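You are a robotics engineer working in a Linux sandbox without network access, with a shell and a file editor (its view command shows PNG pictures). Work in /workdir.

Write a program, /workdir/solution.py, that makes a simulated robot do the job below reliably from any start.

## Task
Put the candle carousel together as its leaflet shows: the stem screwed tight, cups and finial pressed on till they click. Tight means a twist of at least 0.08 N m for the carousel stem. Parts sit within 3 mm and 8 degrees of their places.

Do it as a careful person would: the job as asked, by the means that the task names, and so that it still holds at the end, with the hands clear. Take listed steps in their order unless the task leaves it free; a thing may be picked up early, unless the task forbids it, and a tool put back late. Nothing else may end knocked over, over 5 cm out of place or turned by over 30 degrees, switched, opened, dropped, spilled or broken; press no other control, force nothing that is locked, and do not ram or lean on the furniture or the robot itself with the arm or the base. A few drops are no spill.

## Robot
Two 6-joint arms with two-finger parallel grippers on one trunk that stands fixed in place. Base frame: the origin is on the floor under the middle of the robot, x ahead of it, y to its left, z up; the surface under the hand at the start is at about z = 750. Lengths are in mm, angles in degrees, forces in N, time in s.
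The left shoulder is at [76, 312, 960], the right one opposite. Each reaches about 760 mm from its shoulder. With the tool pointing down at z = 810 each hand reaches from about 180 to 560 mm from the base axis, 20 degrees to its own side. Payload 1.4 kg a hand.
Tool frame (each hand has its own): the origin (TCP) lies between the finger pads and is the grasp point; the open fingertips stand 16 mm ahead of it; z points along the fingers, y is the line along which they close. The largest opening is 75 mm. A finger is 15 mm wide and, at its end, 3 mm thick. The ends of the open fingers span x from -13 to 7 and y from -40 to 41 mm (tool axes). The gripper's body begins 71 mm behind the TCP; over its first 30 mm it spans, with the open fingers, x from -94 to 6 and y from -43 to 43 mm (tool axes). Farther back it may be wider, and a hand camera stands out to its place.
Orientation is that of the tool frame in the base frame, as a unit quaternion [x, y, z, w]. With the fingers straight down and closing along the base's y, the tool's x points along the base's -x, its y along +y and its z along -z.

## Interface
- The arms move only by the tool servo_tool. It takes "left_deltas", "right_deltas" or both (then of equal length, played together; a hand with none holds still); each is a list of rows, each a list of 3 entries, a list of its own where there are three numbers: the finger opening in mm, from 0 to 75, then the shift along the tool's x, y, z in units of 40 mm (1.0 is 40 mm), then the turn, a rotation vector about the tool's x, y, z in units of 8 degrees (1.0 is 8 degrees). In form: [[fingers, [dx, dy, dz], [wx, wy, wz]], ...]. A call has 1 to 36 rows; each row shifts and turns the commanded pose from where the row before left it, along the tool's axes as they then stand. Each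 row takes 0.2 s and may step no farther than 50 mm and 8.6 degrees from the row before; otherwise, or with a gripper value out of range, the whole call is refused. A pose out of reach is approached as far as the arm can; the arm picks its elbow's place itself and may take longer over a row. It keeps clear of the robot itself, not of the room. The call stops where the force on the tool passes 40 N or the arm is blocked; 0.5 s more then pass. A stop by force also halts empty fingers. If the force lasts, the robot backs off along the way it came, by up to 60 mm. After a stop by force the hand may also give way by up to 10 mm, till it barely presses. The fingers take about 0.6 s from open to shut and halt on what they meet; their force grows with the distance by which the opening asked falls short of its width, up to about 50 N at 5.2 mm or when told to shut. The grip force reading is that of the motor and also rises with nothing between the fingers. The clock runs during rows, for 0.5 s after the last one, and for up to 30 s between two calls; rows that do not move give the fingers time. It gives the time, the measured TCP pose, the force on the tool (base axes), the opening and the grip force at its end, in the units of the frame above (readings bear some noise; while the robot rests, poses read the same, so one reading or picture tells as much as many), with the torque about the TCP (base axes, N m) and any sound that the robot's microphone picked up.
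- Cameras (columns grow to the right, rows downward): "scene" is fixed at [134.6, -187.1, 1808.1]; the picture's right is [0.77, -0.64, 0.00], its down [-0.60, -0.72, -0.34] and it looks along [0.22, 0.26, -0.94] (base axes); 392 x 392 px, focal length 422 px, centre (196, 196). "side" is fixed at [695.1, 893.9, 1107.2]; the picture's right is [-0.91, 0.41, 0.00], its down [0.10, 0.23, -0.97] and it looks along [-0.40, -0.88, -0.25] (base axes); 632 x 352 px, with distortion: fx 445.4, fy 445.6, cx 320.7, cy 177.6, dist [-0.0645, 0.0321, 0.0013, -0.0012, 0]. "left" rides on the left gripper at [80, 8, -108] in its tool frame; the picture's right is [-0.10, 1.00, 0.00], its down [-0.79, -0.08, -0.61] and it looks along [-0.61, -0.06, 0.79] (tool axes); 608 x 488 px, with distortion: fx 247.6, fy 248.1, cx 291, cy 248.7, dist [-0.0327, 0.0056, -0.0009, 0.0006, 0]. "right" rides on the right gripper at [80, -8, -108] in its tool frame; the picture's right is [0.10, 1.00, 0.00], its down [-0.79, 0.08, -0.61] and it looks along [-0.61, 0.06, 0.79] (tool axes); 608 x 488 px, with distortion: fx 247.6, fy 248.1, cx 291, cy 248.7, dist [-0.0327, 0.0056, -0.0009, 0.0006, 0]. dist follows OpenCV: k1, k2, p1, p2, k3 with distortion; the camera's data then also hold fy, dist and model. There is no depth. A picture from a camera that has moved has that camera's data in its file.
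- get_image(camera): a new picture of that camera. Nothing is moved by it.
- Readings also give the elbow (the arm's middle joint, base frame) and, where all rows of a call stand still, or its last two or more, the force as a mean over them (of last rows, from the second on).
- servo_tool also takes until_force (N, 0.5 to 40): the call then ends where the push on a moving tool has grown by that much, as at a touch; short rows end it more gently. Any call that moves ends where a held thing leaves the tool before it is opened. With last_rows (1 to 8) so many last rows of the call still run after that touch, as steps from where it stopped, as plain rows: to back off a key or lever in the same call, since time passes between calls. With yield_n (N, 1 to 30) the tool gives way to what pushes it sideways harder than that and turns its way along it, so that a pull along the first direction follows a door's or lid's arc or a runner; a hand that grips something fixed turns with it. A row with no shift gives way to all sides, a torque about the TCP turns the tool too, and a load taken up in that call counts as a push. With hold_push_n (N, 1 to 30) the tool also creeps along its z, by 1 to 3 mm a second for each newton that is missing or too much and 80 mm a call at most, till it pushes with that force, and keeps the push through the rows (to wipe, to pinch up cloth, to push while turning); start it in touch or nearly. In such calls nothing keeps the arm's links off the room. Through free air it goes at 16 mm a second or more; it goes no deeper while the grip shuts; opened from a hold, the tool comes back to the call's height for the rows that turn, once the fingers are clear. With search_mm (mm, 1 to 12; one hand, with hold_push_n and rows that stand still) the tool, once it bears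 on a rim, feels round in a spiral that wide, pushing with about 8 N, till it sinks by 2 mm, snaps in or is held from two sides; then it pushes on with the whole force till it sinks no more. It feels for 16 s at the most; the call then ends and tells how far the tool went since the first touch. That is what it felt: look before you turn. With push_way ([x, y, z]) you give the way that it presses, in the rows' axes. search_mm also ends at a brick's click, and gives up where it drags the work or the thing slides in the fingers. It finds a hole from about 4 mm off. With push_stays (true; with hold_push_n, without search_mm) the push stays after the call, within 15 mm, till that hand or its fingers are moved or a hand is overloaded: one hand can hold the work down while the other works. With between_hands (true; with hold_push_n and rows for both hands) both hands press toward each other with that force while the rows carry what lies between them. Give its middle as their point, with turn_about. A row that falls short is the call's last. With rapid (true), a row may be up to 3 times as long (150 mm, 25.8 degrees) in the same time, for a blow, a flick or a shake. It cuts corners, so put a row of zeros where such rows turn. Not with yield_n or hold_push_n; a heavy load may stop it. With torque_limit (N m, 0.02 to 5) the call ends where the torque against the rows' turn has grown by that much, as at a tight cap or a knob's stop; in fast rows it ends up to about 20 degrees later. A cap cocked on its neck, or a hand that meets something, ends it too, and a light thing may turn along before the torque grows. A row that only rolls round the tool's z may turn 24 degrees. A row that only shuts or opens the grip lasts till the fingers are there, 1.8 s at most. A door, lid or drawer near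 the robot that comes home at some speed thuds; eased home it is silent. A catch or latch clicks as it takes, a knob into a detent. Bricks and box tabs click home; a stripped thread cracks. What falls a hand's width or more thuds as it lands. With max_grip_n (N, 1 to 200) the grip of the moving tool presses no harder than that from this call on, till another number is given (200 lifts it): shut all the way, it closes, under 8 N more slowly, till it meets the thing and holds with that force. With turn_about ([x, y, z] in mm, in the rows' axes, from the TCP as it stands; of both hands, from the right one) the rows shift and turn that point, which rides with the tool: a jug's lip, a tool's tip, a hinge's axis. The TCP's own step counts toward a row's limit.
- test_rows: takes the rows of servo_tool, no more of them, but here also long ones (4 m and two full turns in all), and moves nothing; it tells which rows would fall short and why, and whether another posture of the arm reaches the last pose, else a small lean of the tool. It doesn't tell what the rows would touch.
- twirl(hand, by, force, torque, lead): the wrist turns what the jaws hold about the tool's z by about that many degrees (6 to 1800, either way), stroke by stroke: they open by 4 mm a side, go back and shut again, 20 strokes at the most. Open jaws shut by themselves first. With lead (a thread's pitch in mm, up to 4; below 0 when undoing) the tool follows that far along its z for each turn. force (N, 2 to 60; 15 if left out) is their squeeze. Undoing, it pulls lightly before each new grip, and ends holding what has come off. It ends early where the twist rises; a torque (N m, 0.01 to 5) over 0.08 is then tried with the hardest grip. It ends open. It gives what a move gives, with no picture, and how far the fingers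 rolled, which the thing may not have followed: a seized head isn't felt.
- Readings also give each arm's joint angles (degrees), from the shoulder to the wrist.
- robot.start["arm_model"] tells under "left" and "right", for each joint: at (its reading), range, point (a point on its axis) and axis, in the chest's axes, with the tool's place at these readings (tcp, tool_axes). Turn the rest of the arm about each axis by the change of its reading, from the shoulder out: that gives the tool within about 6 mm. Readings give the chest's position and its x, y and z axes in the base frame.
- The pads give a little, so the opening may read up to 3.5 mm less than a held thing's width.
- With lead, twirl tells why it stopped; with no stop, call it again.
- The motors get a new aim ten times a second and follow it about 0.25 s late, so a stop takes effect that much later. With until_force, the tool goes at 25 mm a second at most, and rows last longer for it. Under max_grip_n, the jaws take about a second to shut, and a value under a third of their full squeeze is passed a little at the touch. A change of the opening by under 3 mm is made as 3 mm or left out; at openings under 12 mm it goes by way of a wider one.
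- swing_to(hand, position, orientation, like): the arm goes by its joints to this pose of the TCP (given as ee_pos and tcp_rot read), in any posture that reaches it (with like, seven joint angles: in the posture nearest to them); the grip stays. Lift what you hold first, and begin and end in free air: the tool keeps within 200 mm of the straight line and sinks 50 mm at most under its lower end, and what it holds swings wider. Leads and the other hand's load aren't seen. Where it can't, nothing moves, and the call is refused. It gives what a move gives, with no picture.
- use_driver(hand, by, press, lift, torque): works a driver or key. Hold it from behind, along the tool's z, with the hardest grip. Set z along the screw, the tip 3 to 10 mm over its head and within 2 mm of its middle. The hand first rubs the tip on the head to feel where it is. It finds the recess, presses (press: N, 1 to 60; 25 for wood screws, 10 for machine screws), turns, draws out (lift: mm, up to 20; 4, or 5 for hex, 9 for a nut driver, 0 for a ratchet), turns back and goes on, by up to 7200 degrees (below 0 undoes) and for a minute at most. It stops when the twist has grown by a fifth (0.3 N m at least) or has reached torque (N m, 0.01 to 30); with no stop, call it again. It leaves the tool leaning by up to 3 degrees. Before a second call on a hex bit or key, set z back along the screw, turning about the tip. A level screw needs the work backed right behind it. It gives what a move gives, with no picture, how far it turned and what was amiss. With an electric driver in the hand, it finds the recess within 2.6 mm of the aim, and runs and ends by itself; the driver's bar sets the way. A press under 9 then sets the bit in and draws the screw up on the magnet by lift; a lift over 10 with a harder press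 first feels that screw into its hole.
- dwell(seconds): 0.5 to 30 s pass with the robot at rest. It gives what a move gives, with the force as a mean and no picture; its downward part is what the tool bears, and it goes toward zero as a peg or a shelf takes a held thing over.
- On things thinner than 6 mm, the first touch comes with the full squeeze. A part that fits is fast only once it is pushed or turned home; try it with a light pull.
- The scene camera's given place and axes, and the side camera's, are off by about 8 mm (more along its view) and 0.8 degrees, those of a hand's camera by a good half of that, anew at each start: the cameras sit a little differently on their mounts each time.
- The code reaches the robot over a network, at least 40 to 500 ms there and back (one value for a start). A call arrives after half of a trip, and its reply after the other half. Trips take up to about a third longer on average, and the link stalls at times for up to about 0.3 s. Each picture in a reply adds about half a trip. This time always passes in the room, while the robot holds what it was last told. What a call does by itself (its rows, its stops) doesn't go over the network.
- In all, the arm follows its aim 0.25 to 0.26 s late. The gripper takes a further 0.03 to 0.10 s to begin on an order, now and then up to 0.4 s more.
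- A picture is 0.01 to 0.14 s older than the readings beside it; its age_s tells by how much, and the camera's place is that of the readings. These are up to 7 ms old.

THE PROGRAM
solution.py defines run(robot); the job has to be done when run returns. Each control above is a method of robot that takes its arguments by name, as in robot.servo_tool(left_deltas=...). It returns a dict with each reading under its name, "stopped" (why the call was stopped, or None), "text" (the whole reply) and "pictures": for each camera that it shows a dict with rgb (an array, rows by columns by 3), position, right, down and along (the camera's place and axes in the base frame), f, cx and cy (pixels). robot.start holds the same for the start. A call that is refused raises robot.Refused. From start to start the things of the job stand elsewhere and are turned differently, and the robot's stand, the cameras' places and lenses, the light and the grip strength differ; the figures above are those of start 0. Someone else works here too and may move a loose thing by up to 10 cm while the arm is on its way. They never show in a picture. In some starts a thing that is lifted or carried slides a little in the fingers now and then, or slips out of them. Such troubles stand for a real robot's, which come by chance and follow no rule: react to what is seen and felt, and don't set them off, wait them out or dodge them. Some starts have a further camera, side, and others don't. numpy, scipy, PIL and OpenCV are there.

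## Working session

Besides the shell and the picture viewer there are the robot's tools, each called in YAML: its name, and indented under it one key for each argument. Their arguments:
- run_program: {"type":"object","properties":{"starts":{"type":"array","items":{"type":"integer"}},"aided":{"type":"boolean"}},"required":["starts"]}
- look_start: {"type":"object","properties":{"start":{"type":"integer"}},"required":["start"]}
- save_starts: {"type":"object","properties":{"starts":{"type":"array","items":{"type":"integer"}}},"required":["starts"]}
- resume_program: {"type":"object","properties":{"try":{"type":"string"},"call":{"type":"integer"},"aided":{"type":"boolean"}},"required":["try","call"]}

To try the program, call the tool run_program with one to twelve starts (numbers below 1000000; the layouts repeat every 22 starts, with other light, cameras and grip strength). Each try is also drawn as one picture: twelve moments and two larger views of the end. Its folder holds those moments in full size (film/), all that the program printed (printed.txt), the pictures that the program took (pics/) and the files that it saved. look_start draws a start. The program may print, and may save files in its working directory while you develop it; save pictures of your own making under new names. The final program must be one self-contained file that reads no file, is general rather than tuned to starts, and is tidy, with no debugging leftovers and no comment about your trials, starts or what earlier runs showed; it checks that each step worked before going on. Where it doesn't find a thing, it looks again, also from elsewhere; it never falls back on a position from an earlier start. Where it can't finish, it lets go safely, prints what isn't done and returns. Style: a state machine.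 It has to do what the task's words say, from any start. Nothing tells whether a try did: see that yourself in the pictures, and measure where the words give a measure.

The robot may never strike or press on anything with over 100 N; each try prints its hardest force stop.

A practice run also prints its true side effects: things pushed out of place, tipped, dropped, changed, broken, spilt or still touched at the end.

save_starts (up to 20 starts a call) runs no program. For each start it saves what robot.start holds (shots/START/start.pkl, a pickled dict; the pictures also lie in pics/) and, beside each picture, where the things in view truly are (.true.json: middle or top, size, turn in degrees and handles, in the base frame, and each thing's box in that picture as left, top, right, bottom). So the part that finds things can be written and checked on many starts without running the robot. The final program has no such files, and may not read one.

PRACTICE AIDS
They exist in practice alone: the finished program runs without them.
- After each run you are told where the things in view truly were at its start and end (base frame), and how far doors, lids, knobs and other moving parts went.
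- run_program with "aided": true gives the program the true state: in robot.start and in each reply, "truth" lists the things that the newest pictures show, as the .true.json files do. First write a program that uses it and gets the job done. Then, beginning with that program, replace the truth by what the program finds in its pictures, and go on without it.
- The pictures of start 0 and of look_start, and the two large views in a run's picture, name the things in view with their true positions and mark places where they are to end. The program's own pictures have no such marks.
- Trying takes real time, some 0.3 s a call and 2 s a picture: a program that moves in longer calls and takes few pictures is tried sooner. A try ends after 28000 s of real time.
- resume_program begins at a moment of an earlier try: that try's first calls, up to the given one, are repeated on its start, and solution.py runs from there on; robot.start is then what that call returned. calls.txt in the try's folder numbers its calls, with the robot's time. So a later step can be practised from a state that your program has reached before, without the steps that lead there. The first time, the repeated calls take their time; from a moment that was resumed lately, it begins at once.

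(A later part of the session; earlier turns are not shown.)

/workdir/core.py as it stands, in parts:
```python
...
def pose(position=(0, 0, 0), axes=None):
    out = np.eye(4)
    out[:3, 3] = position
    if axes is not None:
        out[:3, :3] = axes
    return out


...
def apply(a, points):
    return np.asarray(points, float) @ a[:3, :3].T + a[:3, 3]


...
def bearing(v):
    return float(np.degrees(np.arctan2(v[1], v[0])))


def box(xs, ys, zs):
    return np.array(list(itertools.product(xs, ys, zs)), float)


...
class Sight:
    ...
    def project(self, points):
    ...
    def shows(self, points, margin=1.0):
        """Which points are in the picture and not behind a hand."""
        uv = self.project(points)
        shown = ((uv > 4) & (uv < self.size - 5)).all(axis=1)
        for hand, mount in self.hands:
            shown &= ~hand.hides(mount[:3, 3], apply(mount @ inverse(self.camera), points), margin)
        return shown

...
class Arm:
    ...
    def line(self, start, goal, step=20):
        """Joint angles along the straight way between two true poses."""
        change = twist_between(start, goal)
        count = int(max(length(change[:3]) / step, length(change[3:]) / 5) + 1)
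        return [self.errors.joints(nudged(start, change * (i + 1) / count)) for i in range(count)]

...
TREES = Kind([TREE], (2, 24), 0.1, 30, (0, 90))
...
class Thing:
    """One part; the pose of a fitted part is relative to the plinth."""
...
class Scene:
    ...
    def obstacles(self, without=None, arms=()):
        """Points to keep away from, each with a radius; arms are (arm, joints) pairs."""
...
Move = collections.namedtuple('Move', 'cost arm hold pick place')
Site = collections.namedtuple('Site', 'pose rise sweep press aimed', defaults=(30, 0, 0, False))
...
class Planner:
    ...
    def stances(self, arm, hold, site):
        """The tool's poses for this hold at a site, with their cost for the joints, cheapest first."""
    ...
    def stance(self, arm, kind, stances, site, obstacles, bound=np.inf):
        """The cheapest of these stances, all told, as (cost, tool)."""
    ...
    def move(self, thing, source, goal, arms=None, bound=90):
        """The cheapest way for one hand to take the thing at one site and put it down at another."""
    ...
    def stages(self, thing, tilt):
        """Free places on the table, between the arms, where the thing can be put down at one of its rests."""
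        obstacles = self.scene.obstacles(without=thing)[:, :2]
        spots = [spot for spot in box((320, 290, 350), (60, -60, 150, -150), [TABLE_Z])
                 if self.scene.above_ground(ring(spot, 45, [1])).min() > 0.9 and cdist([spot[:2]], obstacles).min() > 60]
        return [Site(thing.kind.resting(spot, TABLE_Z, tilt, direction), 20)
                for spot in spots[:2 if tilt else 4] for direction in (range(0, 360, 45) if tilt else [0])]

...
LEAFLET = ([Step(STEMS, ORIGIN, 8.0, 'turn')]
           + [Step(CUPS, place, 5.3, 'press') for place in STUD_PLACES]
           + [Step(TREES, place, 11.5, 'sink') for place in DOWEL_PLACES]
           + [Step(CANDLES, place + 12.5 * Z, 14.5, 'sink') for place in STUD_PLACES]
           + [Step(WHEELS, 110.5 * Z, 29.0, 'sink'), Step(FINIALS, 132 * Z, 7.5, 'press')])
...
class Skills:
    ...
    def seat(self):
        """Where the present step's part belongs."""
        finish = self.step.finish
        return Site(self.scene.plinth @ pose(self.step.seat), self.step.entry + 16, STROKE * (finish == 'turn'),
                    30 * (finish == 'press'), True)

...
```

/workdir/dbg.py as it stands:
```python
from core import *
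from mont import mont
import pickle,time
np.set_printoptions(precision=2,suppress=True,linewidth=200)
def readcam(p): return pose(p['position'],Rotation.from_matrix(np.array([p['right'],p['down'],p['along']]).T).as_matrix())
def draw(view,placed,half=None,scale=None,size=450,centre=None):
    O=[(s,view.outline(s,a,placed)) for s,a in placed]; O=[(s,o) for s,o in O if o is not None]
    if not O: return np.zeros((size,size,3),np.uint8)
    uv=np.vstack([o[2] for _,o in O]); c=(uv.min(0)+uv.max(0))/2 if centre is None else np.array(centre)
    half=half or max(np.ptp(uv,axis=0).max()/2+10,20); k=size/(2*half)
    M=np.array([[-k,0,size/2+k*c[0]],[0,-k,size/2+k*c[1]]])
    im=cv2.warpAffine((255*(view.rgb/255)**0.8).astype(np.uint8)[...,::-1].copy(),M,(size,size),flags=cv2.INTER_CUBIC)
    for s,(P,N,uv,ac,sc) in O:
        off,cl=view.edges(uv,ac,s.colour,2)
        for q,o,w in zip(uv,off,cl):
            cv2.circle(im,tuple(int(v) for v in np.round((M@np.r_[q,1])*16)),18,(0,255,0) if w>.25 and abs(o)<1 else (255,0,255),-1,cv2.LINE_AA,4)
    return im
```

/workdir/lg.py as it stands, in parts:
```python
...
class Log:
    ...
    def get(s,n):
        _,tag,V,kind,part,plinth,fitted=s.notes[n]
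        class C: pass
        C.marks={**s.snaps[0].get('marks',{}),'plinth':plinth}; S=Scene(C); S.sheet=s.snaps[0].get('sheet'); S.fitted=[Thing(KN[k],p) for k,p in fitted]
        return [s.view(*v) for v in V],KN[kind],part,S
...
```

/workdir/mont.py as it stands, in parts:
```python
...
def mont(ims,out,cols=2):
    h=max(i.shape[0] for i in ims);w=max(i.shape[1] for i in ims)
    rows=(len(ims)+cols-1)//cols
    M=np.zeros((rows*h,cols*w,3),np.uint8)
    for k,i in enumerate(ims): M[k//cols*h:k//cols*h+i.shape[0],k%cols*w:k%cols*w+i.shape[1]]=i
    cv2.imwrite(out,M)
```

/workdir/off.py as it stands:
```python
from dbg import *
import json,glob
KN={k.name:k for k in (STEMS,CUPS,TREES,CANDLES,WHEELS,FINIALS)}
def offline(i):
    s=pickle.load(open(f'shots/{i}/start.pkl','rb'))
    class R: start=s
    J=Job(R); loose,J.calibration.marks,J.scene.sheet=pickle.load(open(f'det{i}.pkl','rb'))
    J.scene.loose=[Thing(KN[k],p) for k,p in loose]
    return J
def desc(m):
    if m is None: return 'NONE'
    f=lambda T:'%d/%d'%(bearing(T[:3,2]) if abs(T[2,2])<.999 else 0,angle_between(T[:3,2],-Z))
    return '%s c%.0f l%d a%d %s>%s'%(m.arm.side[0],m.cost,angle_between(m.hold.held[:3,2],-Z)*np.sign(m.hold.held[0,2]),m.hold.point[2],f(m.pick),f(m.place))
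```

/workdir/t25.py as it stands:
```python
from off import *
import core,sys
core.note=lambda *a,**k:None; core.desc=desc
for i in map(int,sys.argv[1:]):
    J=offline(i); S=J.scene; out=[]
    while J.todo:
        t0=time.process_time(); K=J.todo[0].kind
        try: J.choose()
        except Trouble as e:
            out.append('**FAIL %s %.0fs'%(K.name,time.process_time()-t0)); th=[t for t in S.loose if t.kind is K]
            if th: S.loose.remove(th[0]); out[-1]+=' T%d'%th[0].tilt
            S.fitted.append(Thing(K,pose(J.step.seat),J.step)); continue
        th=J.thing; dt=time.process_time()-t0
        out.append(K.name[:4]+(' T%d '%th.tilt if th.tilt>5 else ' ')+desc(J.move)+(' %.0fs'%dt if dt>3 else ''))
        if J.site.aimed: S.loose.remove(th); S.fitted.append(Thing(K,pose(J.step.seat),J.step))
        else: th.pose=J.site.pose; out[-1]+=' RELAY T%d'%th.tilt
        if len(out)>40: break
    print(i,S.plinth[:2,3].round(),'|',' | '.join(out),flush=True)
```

View /workdir/v1.png

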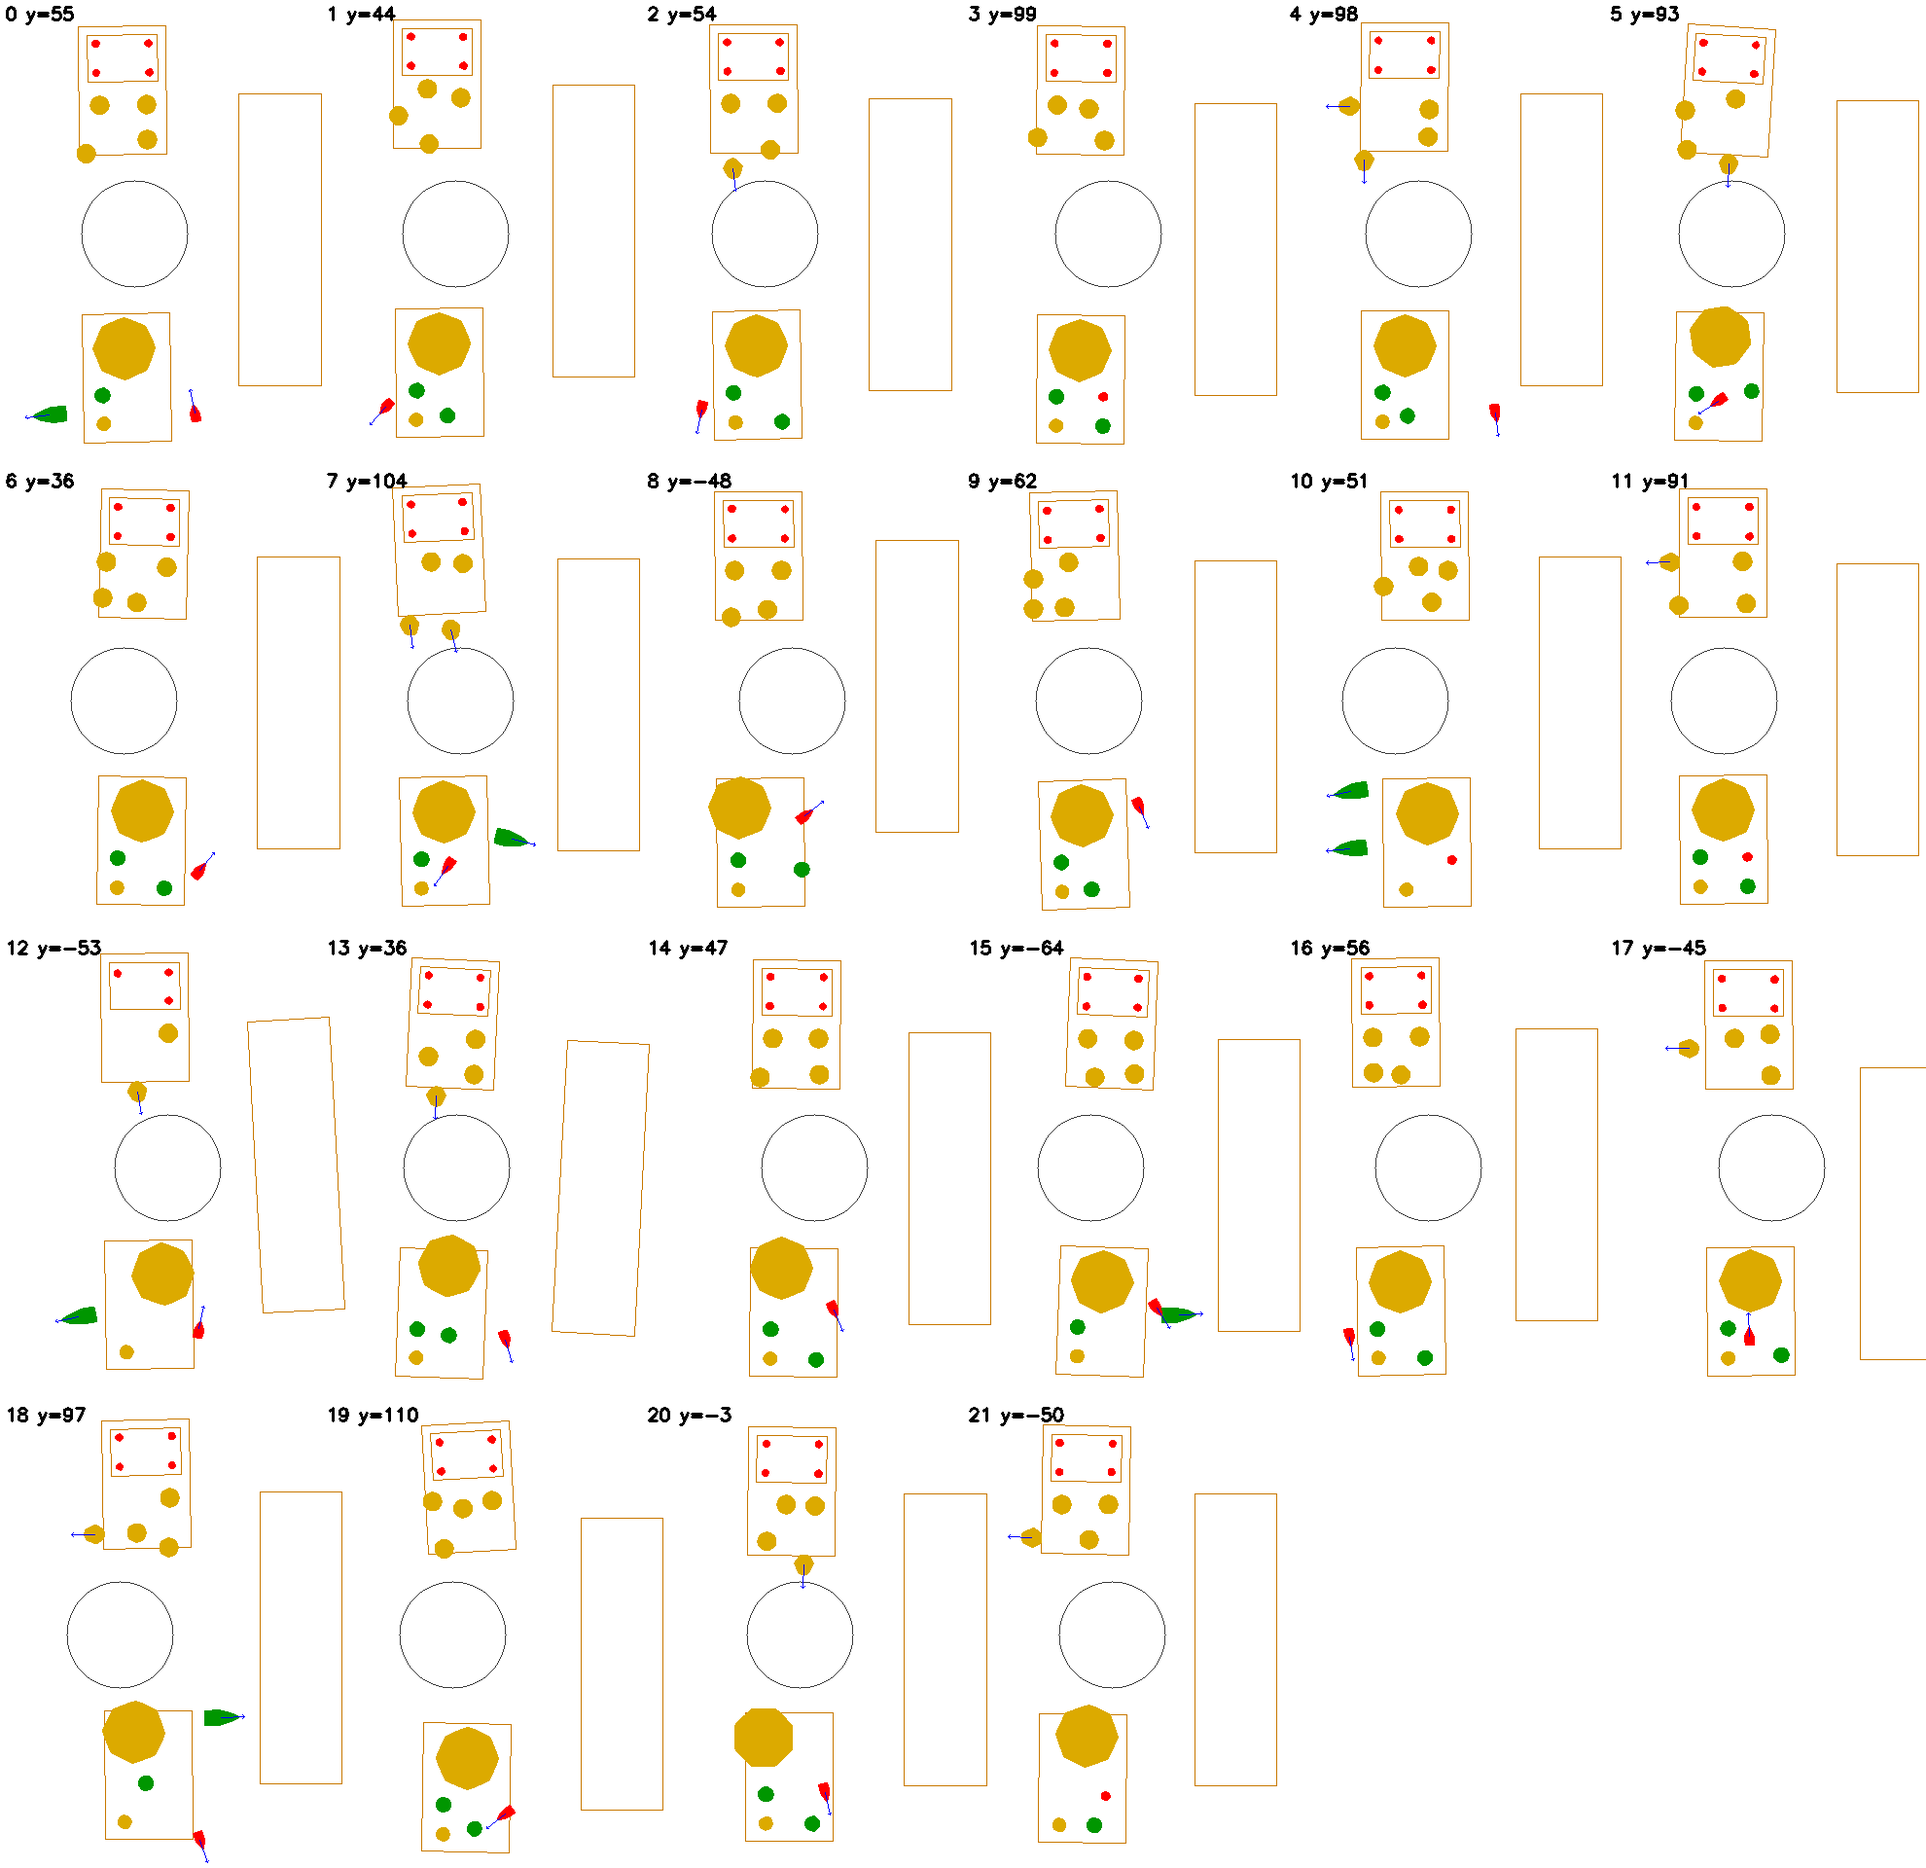

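```bash
cd /workdir; pkill -f t25.py; cat t25a.txt t25b.txt | sed 's/| cand [^|]*//g' | grep -v '^\(0\|2\|4\|5\|6\|12\|13\|14\|15\|16\|17\) '; cat > t51.py <<'E'
from off import *
import sys
def upto(J,K,keep):
    S=J.scene
    for st in LEAFLET:
        if st.kind is K: break
        S.fitted.append(Thing(st.kind,pose(st.seat),st)); S.loose=[t for t in S.loose if t.kind is not st.kind]
    th=max((t for t in S.loose if t.kind is K),key=lambda t:t.tilt); S.loose=[t for t in S.loose if t.kind is not K or t is th]
    return th
def picks(J,th,holds=None):
    P=J.planner; ob=J.scene.obstacles(without=th); o=[]
    for arm in J.arms:
        for h in holds or th.kind.holds:
            c,tool=P.stance(arm,th.kind,P.stances(arm,h,Site(th.pose)),Site(th.pose),ob)
            if tool is not None: o.append((c+h.cost,desc(Move(c+h.cost,arm,h,tool,tool))))
    return [d for c,d in sorted(o)[:4]]
if __name__=='__main__':
  J=offline(0); th=upto(J,TREES,1); print(th.pose,picks(J,th))
  for J.step in LEAFLET[5:7]:
    print(J.seat.pose[:3,3])
    for st in J.planner.stages(th,90)+J.planner.stages(th,0): print(st.pose[:3,3].round(),round(bearing(st.pose[:3,2])),desc(J.planner.move(th,Site(th.pose),st)),'|',desc(J.planner.move(th,st,J.seat)))
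E
OMP_NUM_THREADS=1 python t51.py
```

```text
[[   0.01    0.11   -0.99  379.76]
 [   0.     -0.99   -0.11 -253.14]
 [  -1.     -0.     -0.01  762.53]
 [   0.      0.      0.      1.  ]] ['r c9 l100 a10 -174/9>-174/9', 'r c10 l100 a10 -174/9>-174/9', 'r c10 l110 a13 -174/19>-174/19', 'r c10 l110 a13 -174/19>-174/19']
[496.8  125.2  770.08]
[291.  60. 763.] 0 r c26 l100 a13 -174/9>-44/14 | NONE
[299.  39. 763.] 45 l c34 l-70 a13 -36/28>-135/19 | NONE
[320.  31. 763.] 90 NONE | NONE
[341.  39. 763.] 135 r c12 l90 a13 0/0>0/0 | NONE
[349.  60. 763.] 180 r c13 l90 a13 0/0>0/0 | NONE
[341.  81. 763.] -135 r c14 l90 a13 0/0>0/0 | NONE
[320.  89. 763.] -90 r c13 l90 a13 0/0>0/0 | NONE
[299.  81. 763.] -45 r c13 l90 a13 0/0>0/0 | NONE
[291. -60. 763.] 0 l c38 l-80 a13 -55/22>180/9 | NONE
[299. -81. 763.] 45 l c34 l-70 a13 -36/28>-135/19 | NONE
[320. -89. 763.] 90 r c27 l110 a13 -174/19>115/22 | NONE
[341. -81. 763.] 135 r c12 l110 a13 -174/19>134/19 | NONE
[349. -60. 763.] 180 r c12 l90 a13 0/0>0/0 | NONE
[341. -39. 763.] -135 r c12 l90 a13 0/0>0/0 | NONE
[320. -31. 763.] -90 r c12 l110 a13 -174/19>-90/19 | NONE
[299. -39. 763.] -45 r c12 l90 a13 0/0>0/0 | NONE
[320.  60. 750.] 0 NONE | l c11 l-9 a10 -40/9>50/9
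[320. -60. 750.] 0 NONE | l c11 l-9 a10 -50/9>50/9
[320. 150. 750.] 0 NONE | l c11 l-9 a10 -40/9>50/9
[ 320. -150.  750.] 0 NONE | l c12 l-19 a10 -59/19>0/19
[499.11 -14.78 770.12]
[291.  60. 763.] 0 r c26 l100 a13 -174/9>-44/14 | NONE
[299.  39. 763.] 45 l c34 l-70 a13 -36/28>-135/19 | NONE
[320.  31. 763.] 90 NONE | NONE
[341.  39. 763.] 135 r c12 l90 a13 0/0>0/0 | NONE
[349.  60. 763.] 180 r c13 l90 a13 0/0>0/0 | NONE
[341.  81. 763.] -135 r c14 l90 a13 0/0>0/0 | NONE
[320.  89. 763.] -90 r c13 l90 a13 0/0>0/0 | NONE
[299.  81. 763.] -45 r c13 l90 a13 0/0>0/0 | NONE
[291. -60. 763.] 0 l c38 l-80 a13 -55/22>180/9 | NONE
[299. -81. 763.] 45 l c34 l-70 a13 -36/28>-135/19 | NONE
[320. -89. 763.] 90 r c27 l110 a13 -174/19>115/22 | NONE
[341. -81. 763.] 135 r c12 l110 a13 -174/19>134/19 | NONE
[349. -60. 763.] 180 r c12 l90 a13 0/0>0/0 | NONE
[341. -39. 763.] -135 r c12 l90 a13 0/0>0/0 | NONE
[320. -31. 763.] -90 r c12 l110 a13 -174/19>-90/19 | NONE
[299. -39. 763.] -45 r c12 l90 a13 0/0>0/0 | NONE
[320.  60. 750.] 0 NONE | r c12 l-19 a10 50/19>0/19
[320. -60. 750.] 0 NONE | r c12 l-19 a10 50/19>0/19
[320. 150. 750.] 0 NONE | r c12 l-29 a13 59/29>70/29
[ 320. -150.  750.] 0 NONE | r c12 l-19 a10 50/19>0/19
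```

```bash
cd /workdir; cat > t52.py <<'E'
from lg import *
L=Log('031_start3'); ims=[]
for n in (62,322,498,535,648,807):
    V,K,part,S=L.get(n); v=V[1]; tool=V[0].tool; h=V[0].hands[0][0]
    im=cv2.resize(v.picture['rgb'][...,::-1],None,fx=2,fy=2,interpolation=cv2.INTER_CUBIC); im=(255*(im/255)**.6).astype(np.uint8)
    for q in v.project(apply(tool,h.points)): cv2.circle(im,(int(q[0]*2+.5),int(q[1]*2+.5)),1,(0,255,0),-1)
    ims.append(cv2.resize(im[::-1,::-1][:800],(972,640)))
mont(ims,'v1.png',2)
E
python t52.py
```

```text
(no output)
```

View /workdir/v1.png

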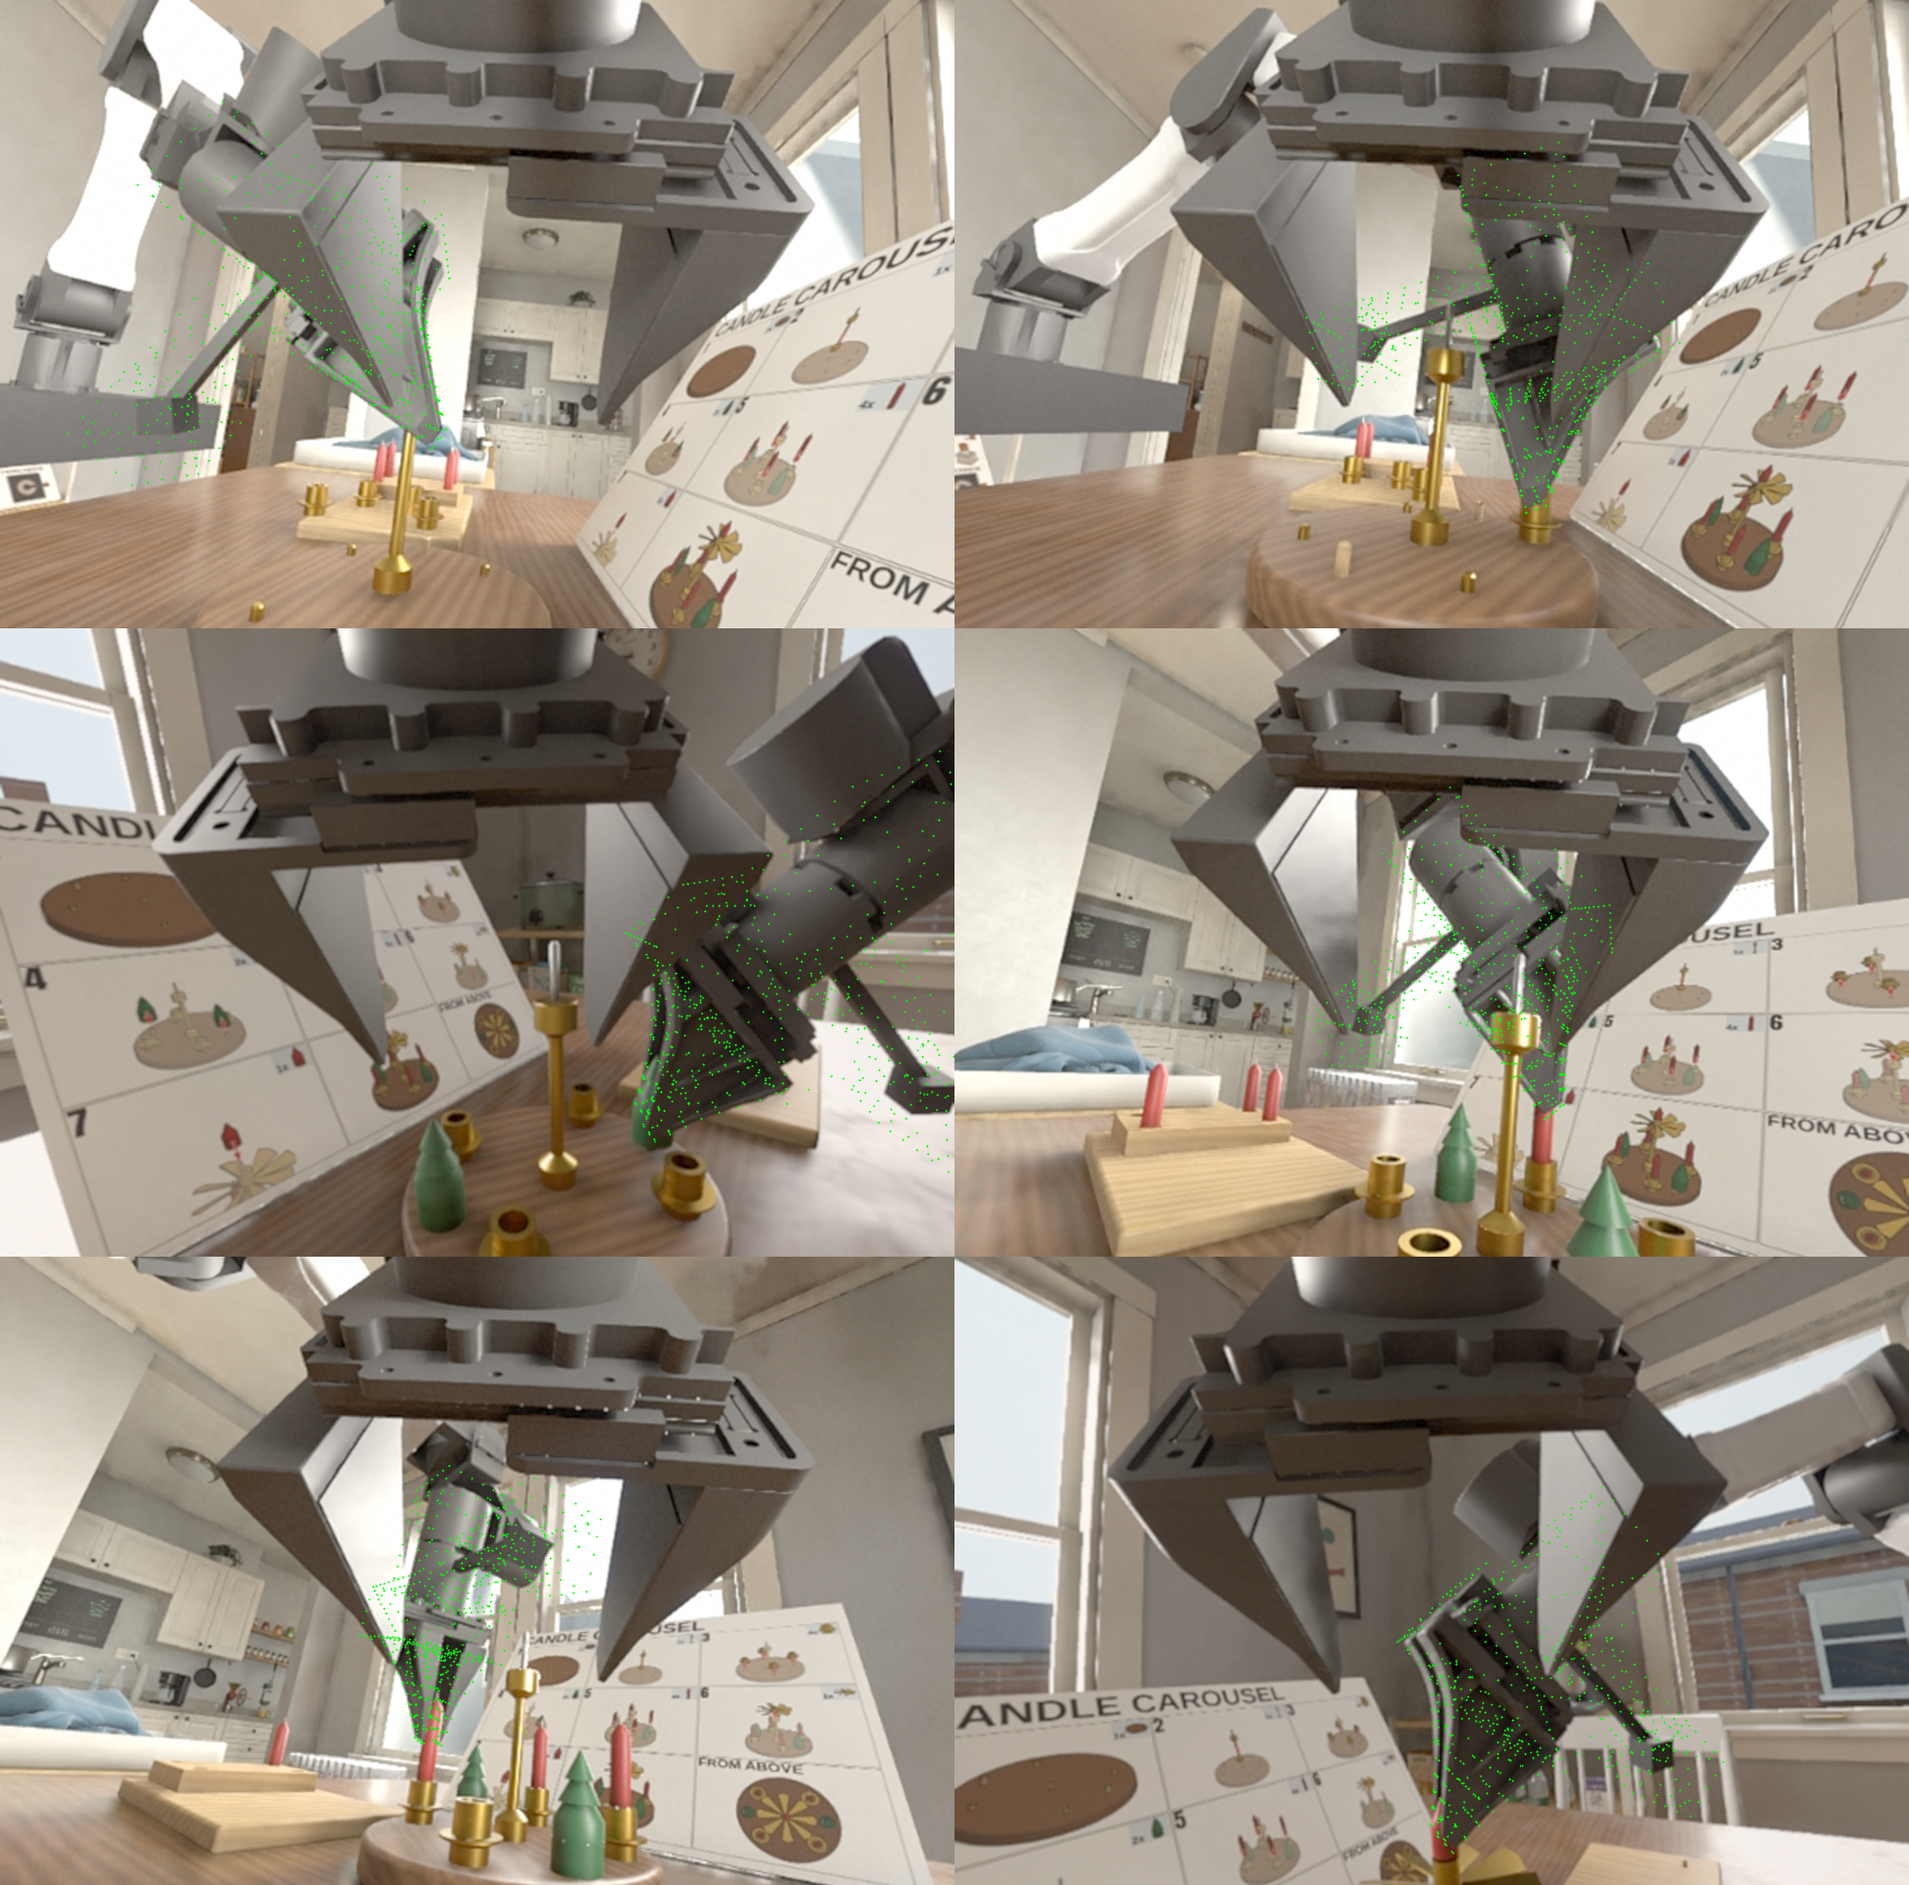

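```bash
cd /workdir; cat > t52.py <<'E'
from lg import *
L=Log('031_start3'); ims=[]
B=box((74,104),(-17,17),(-104,-134))
for n,e in L.notes.items():
    if e[1] not in('landed','hover') or len(e[2])<2: continue
    V,K,part,S=L.get(n); v=V[1]; tool=V[0].tool; off=8 if V[0].hands[0][0].side=='left' else -8
    P=apply(tool,B+off*Y)
    if v.shows(P).mean()<1 or e[1]!='landed': continue
    q=v.project(P); c=q.mean(0); half=np.ptp(q,axis=0).max()*1.1; k=380/(2*half)
    M=np.array([[-k,0,190+k*c[0]],[0,-k,190+k*c[1]]]); im=cv2.warpAffine((255*(v.rgb/255)**.6).astype(np.uint8)[...,::-1].copy(),M,(380,380),flags=cv2.INTER_CUBIC)
    for i,j in itertools.combinations(range(8),2):
        if np.count_nonzero(B[i]-B[j])==1: cv2.line(im,tuple((M@np.r_[q[i],1]).astype(int)),tuple((M@np.r_[q[j],1]).astype(int)),(0,255,0),1)
    ims.append(im)
mont(ims[:10],'v1.png',5)
E
python t52.py
```

```text
Traceback (most recent call last):
  File "/workdir/t52.py", line 14, in <module>
    mont(ims[:10],'v1.png',5)
    ~~~~^^^^^^^^^^^^^^^^^^^^^
  File "/workdir/mont.py", line 3, in mont
    h=max(i.shape[0] for i in ims);w=max(i.shape[1] for i in ims)
ValueError: max() iterable argument is empty
```

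View /workdir/v1.png

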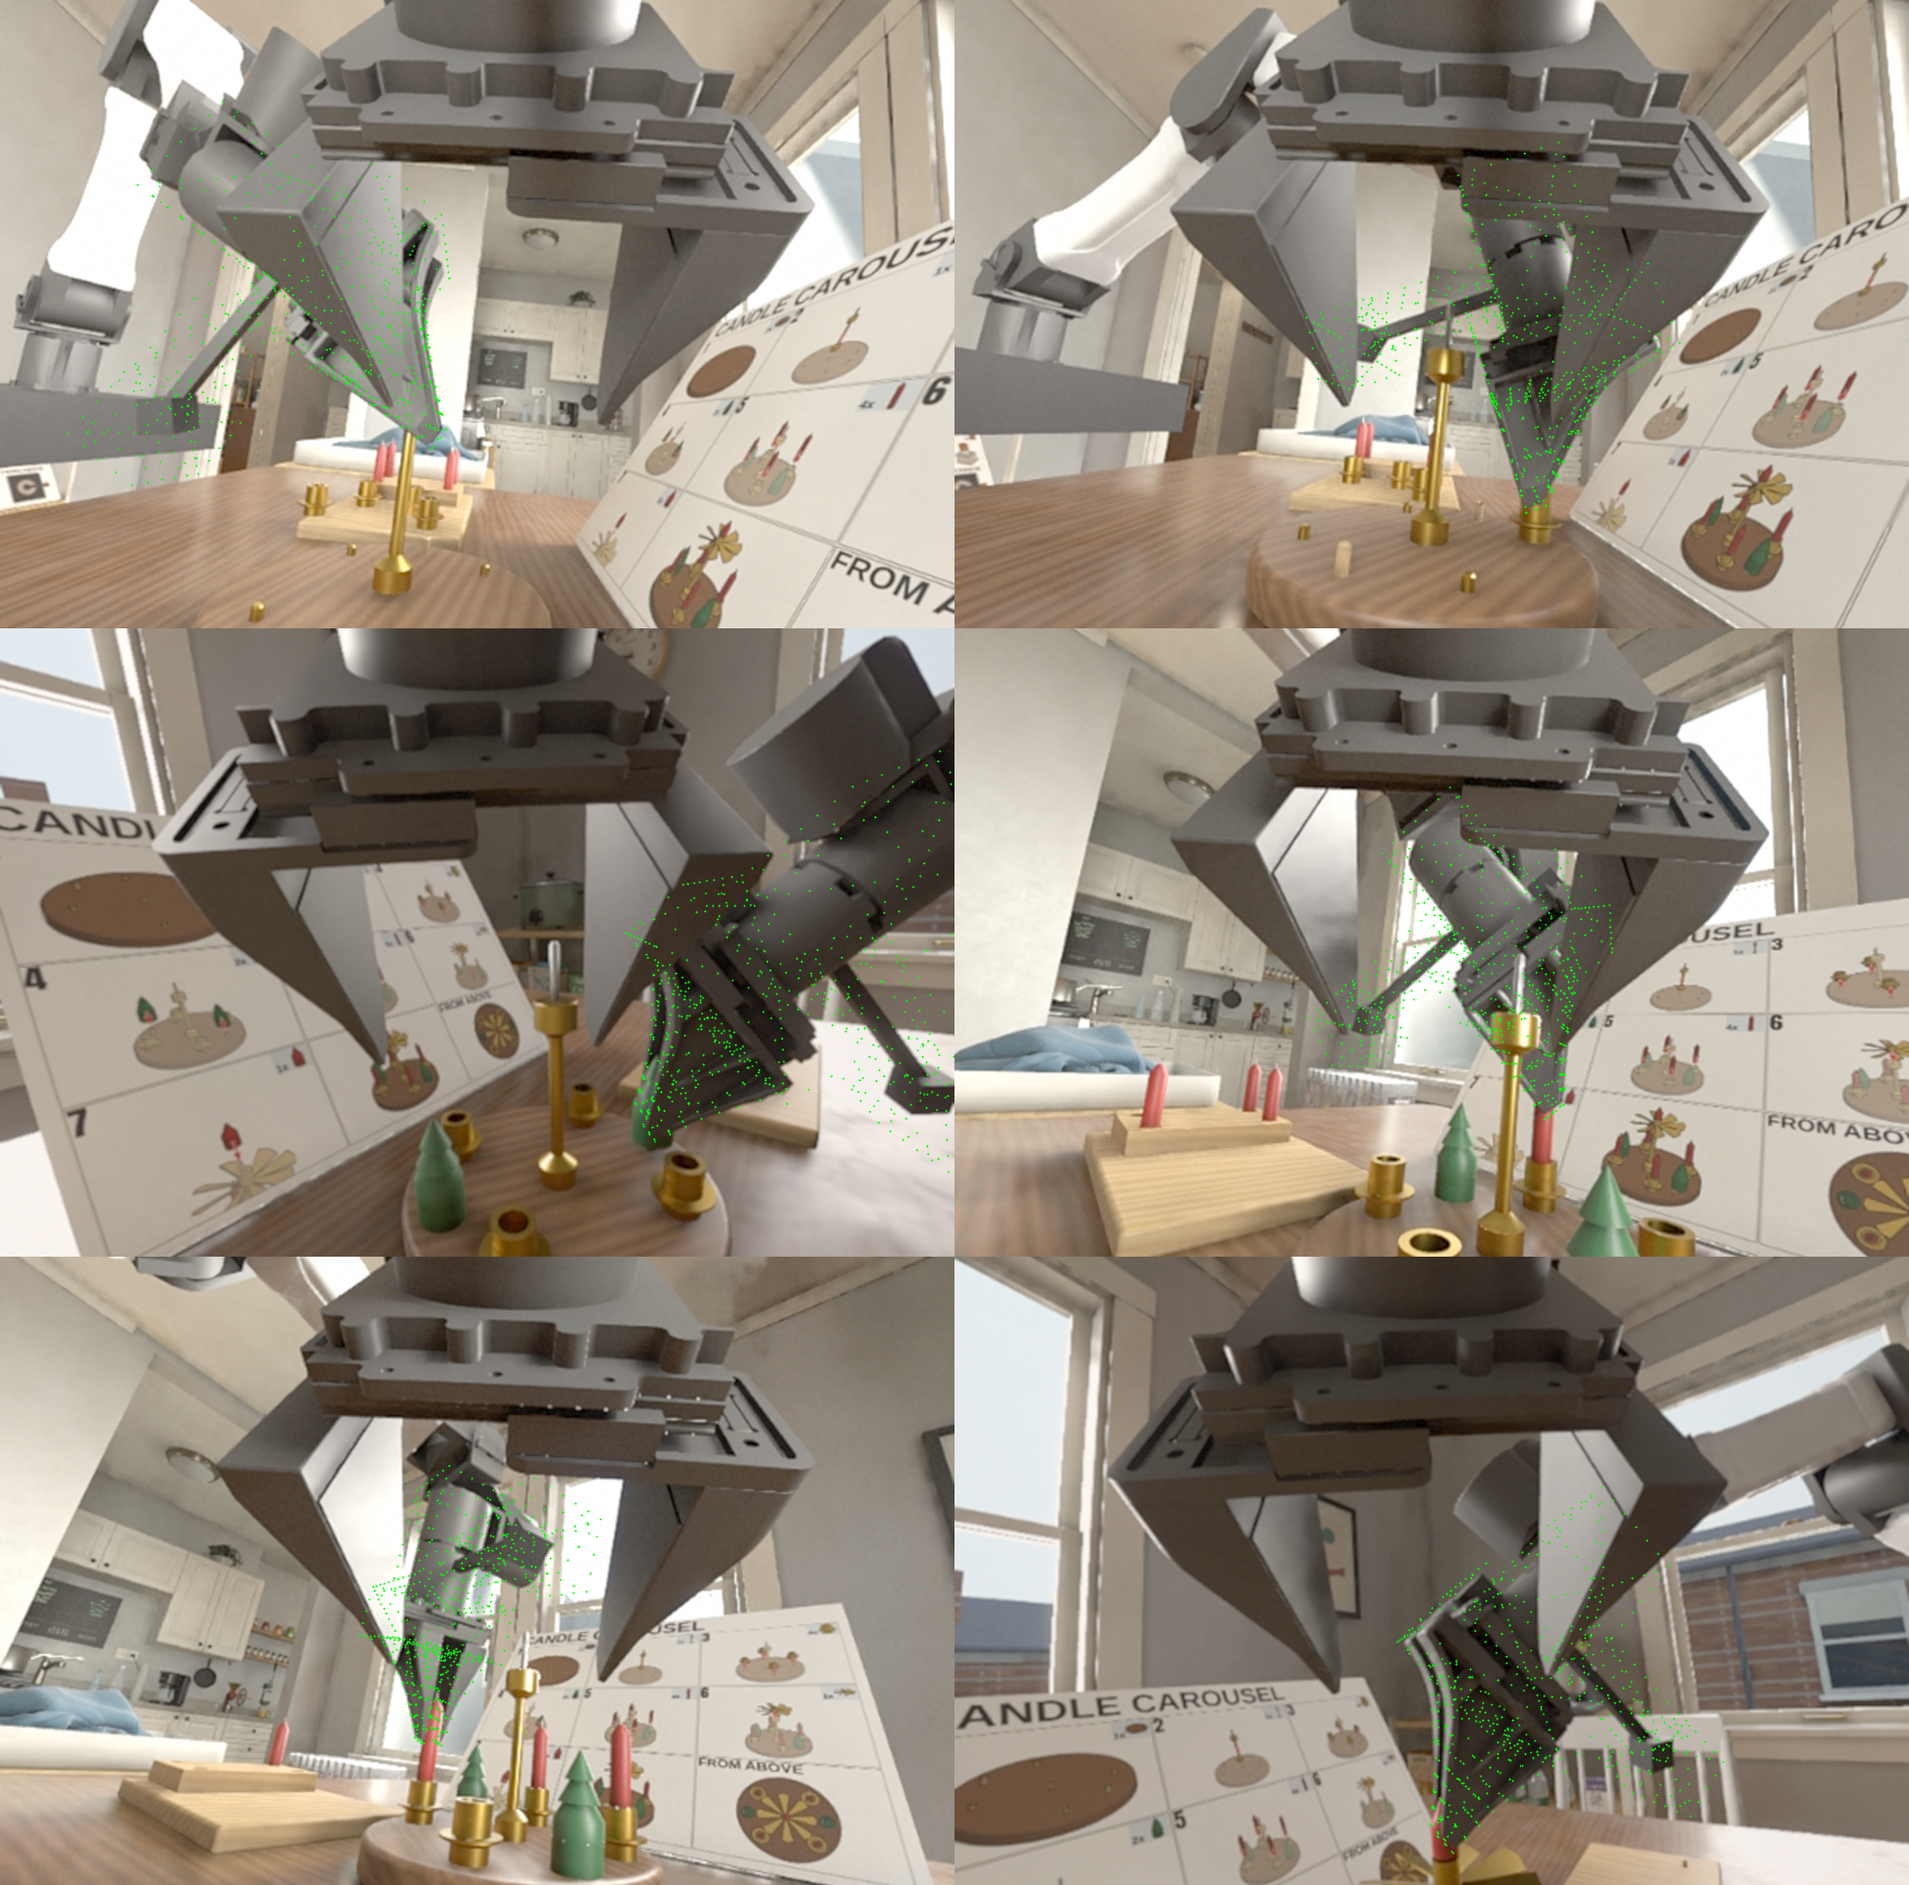

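```bash
cd /workdir; sed -i "s/    if v.shows(P).mean()<1 or e\[1\]!='landed': continue/    v.hands=v.hands[:1]\n    if v.shows(P).mean()<1 or e[1]!='landed': continue/; s/380/300/g; s/190/150/g" t52.py; rm v1.png; python t52.py
```

```text
(no output)
```

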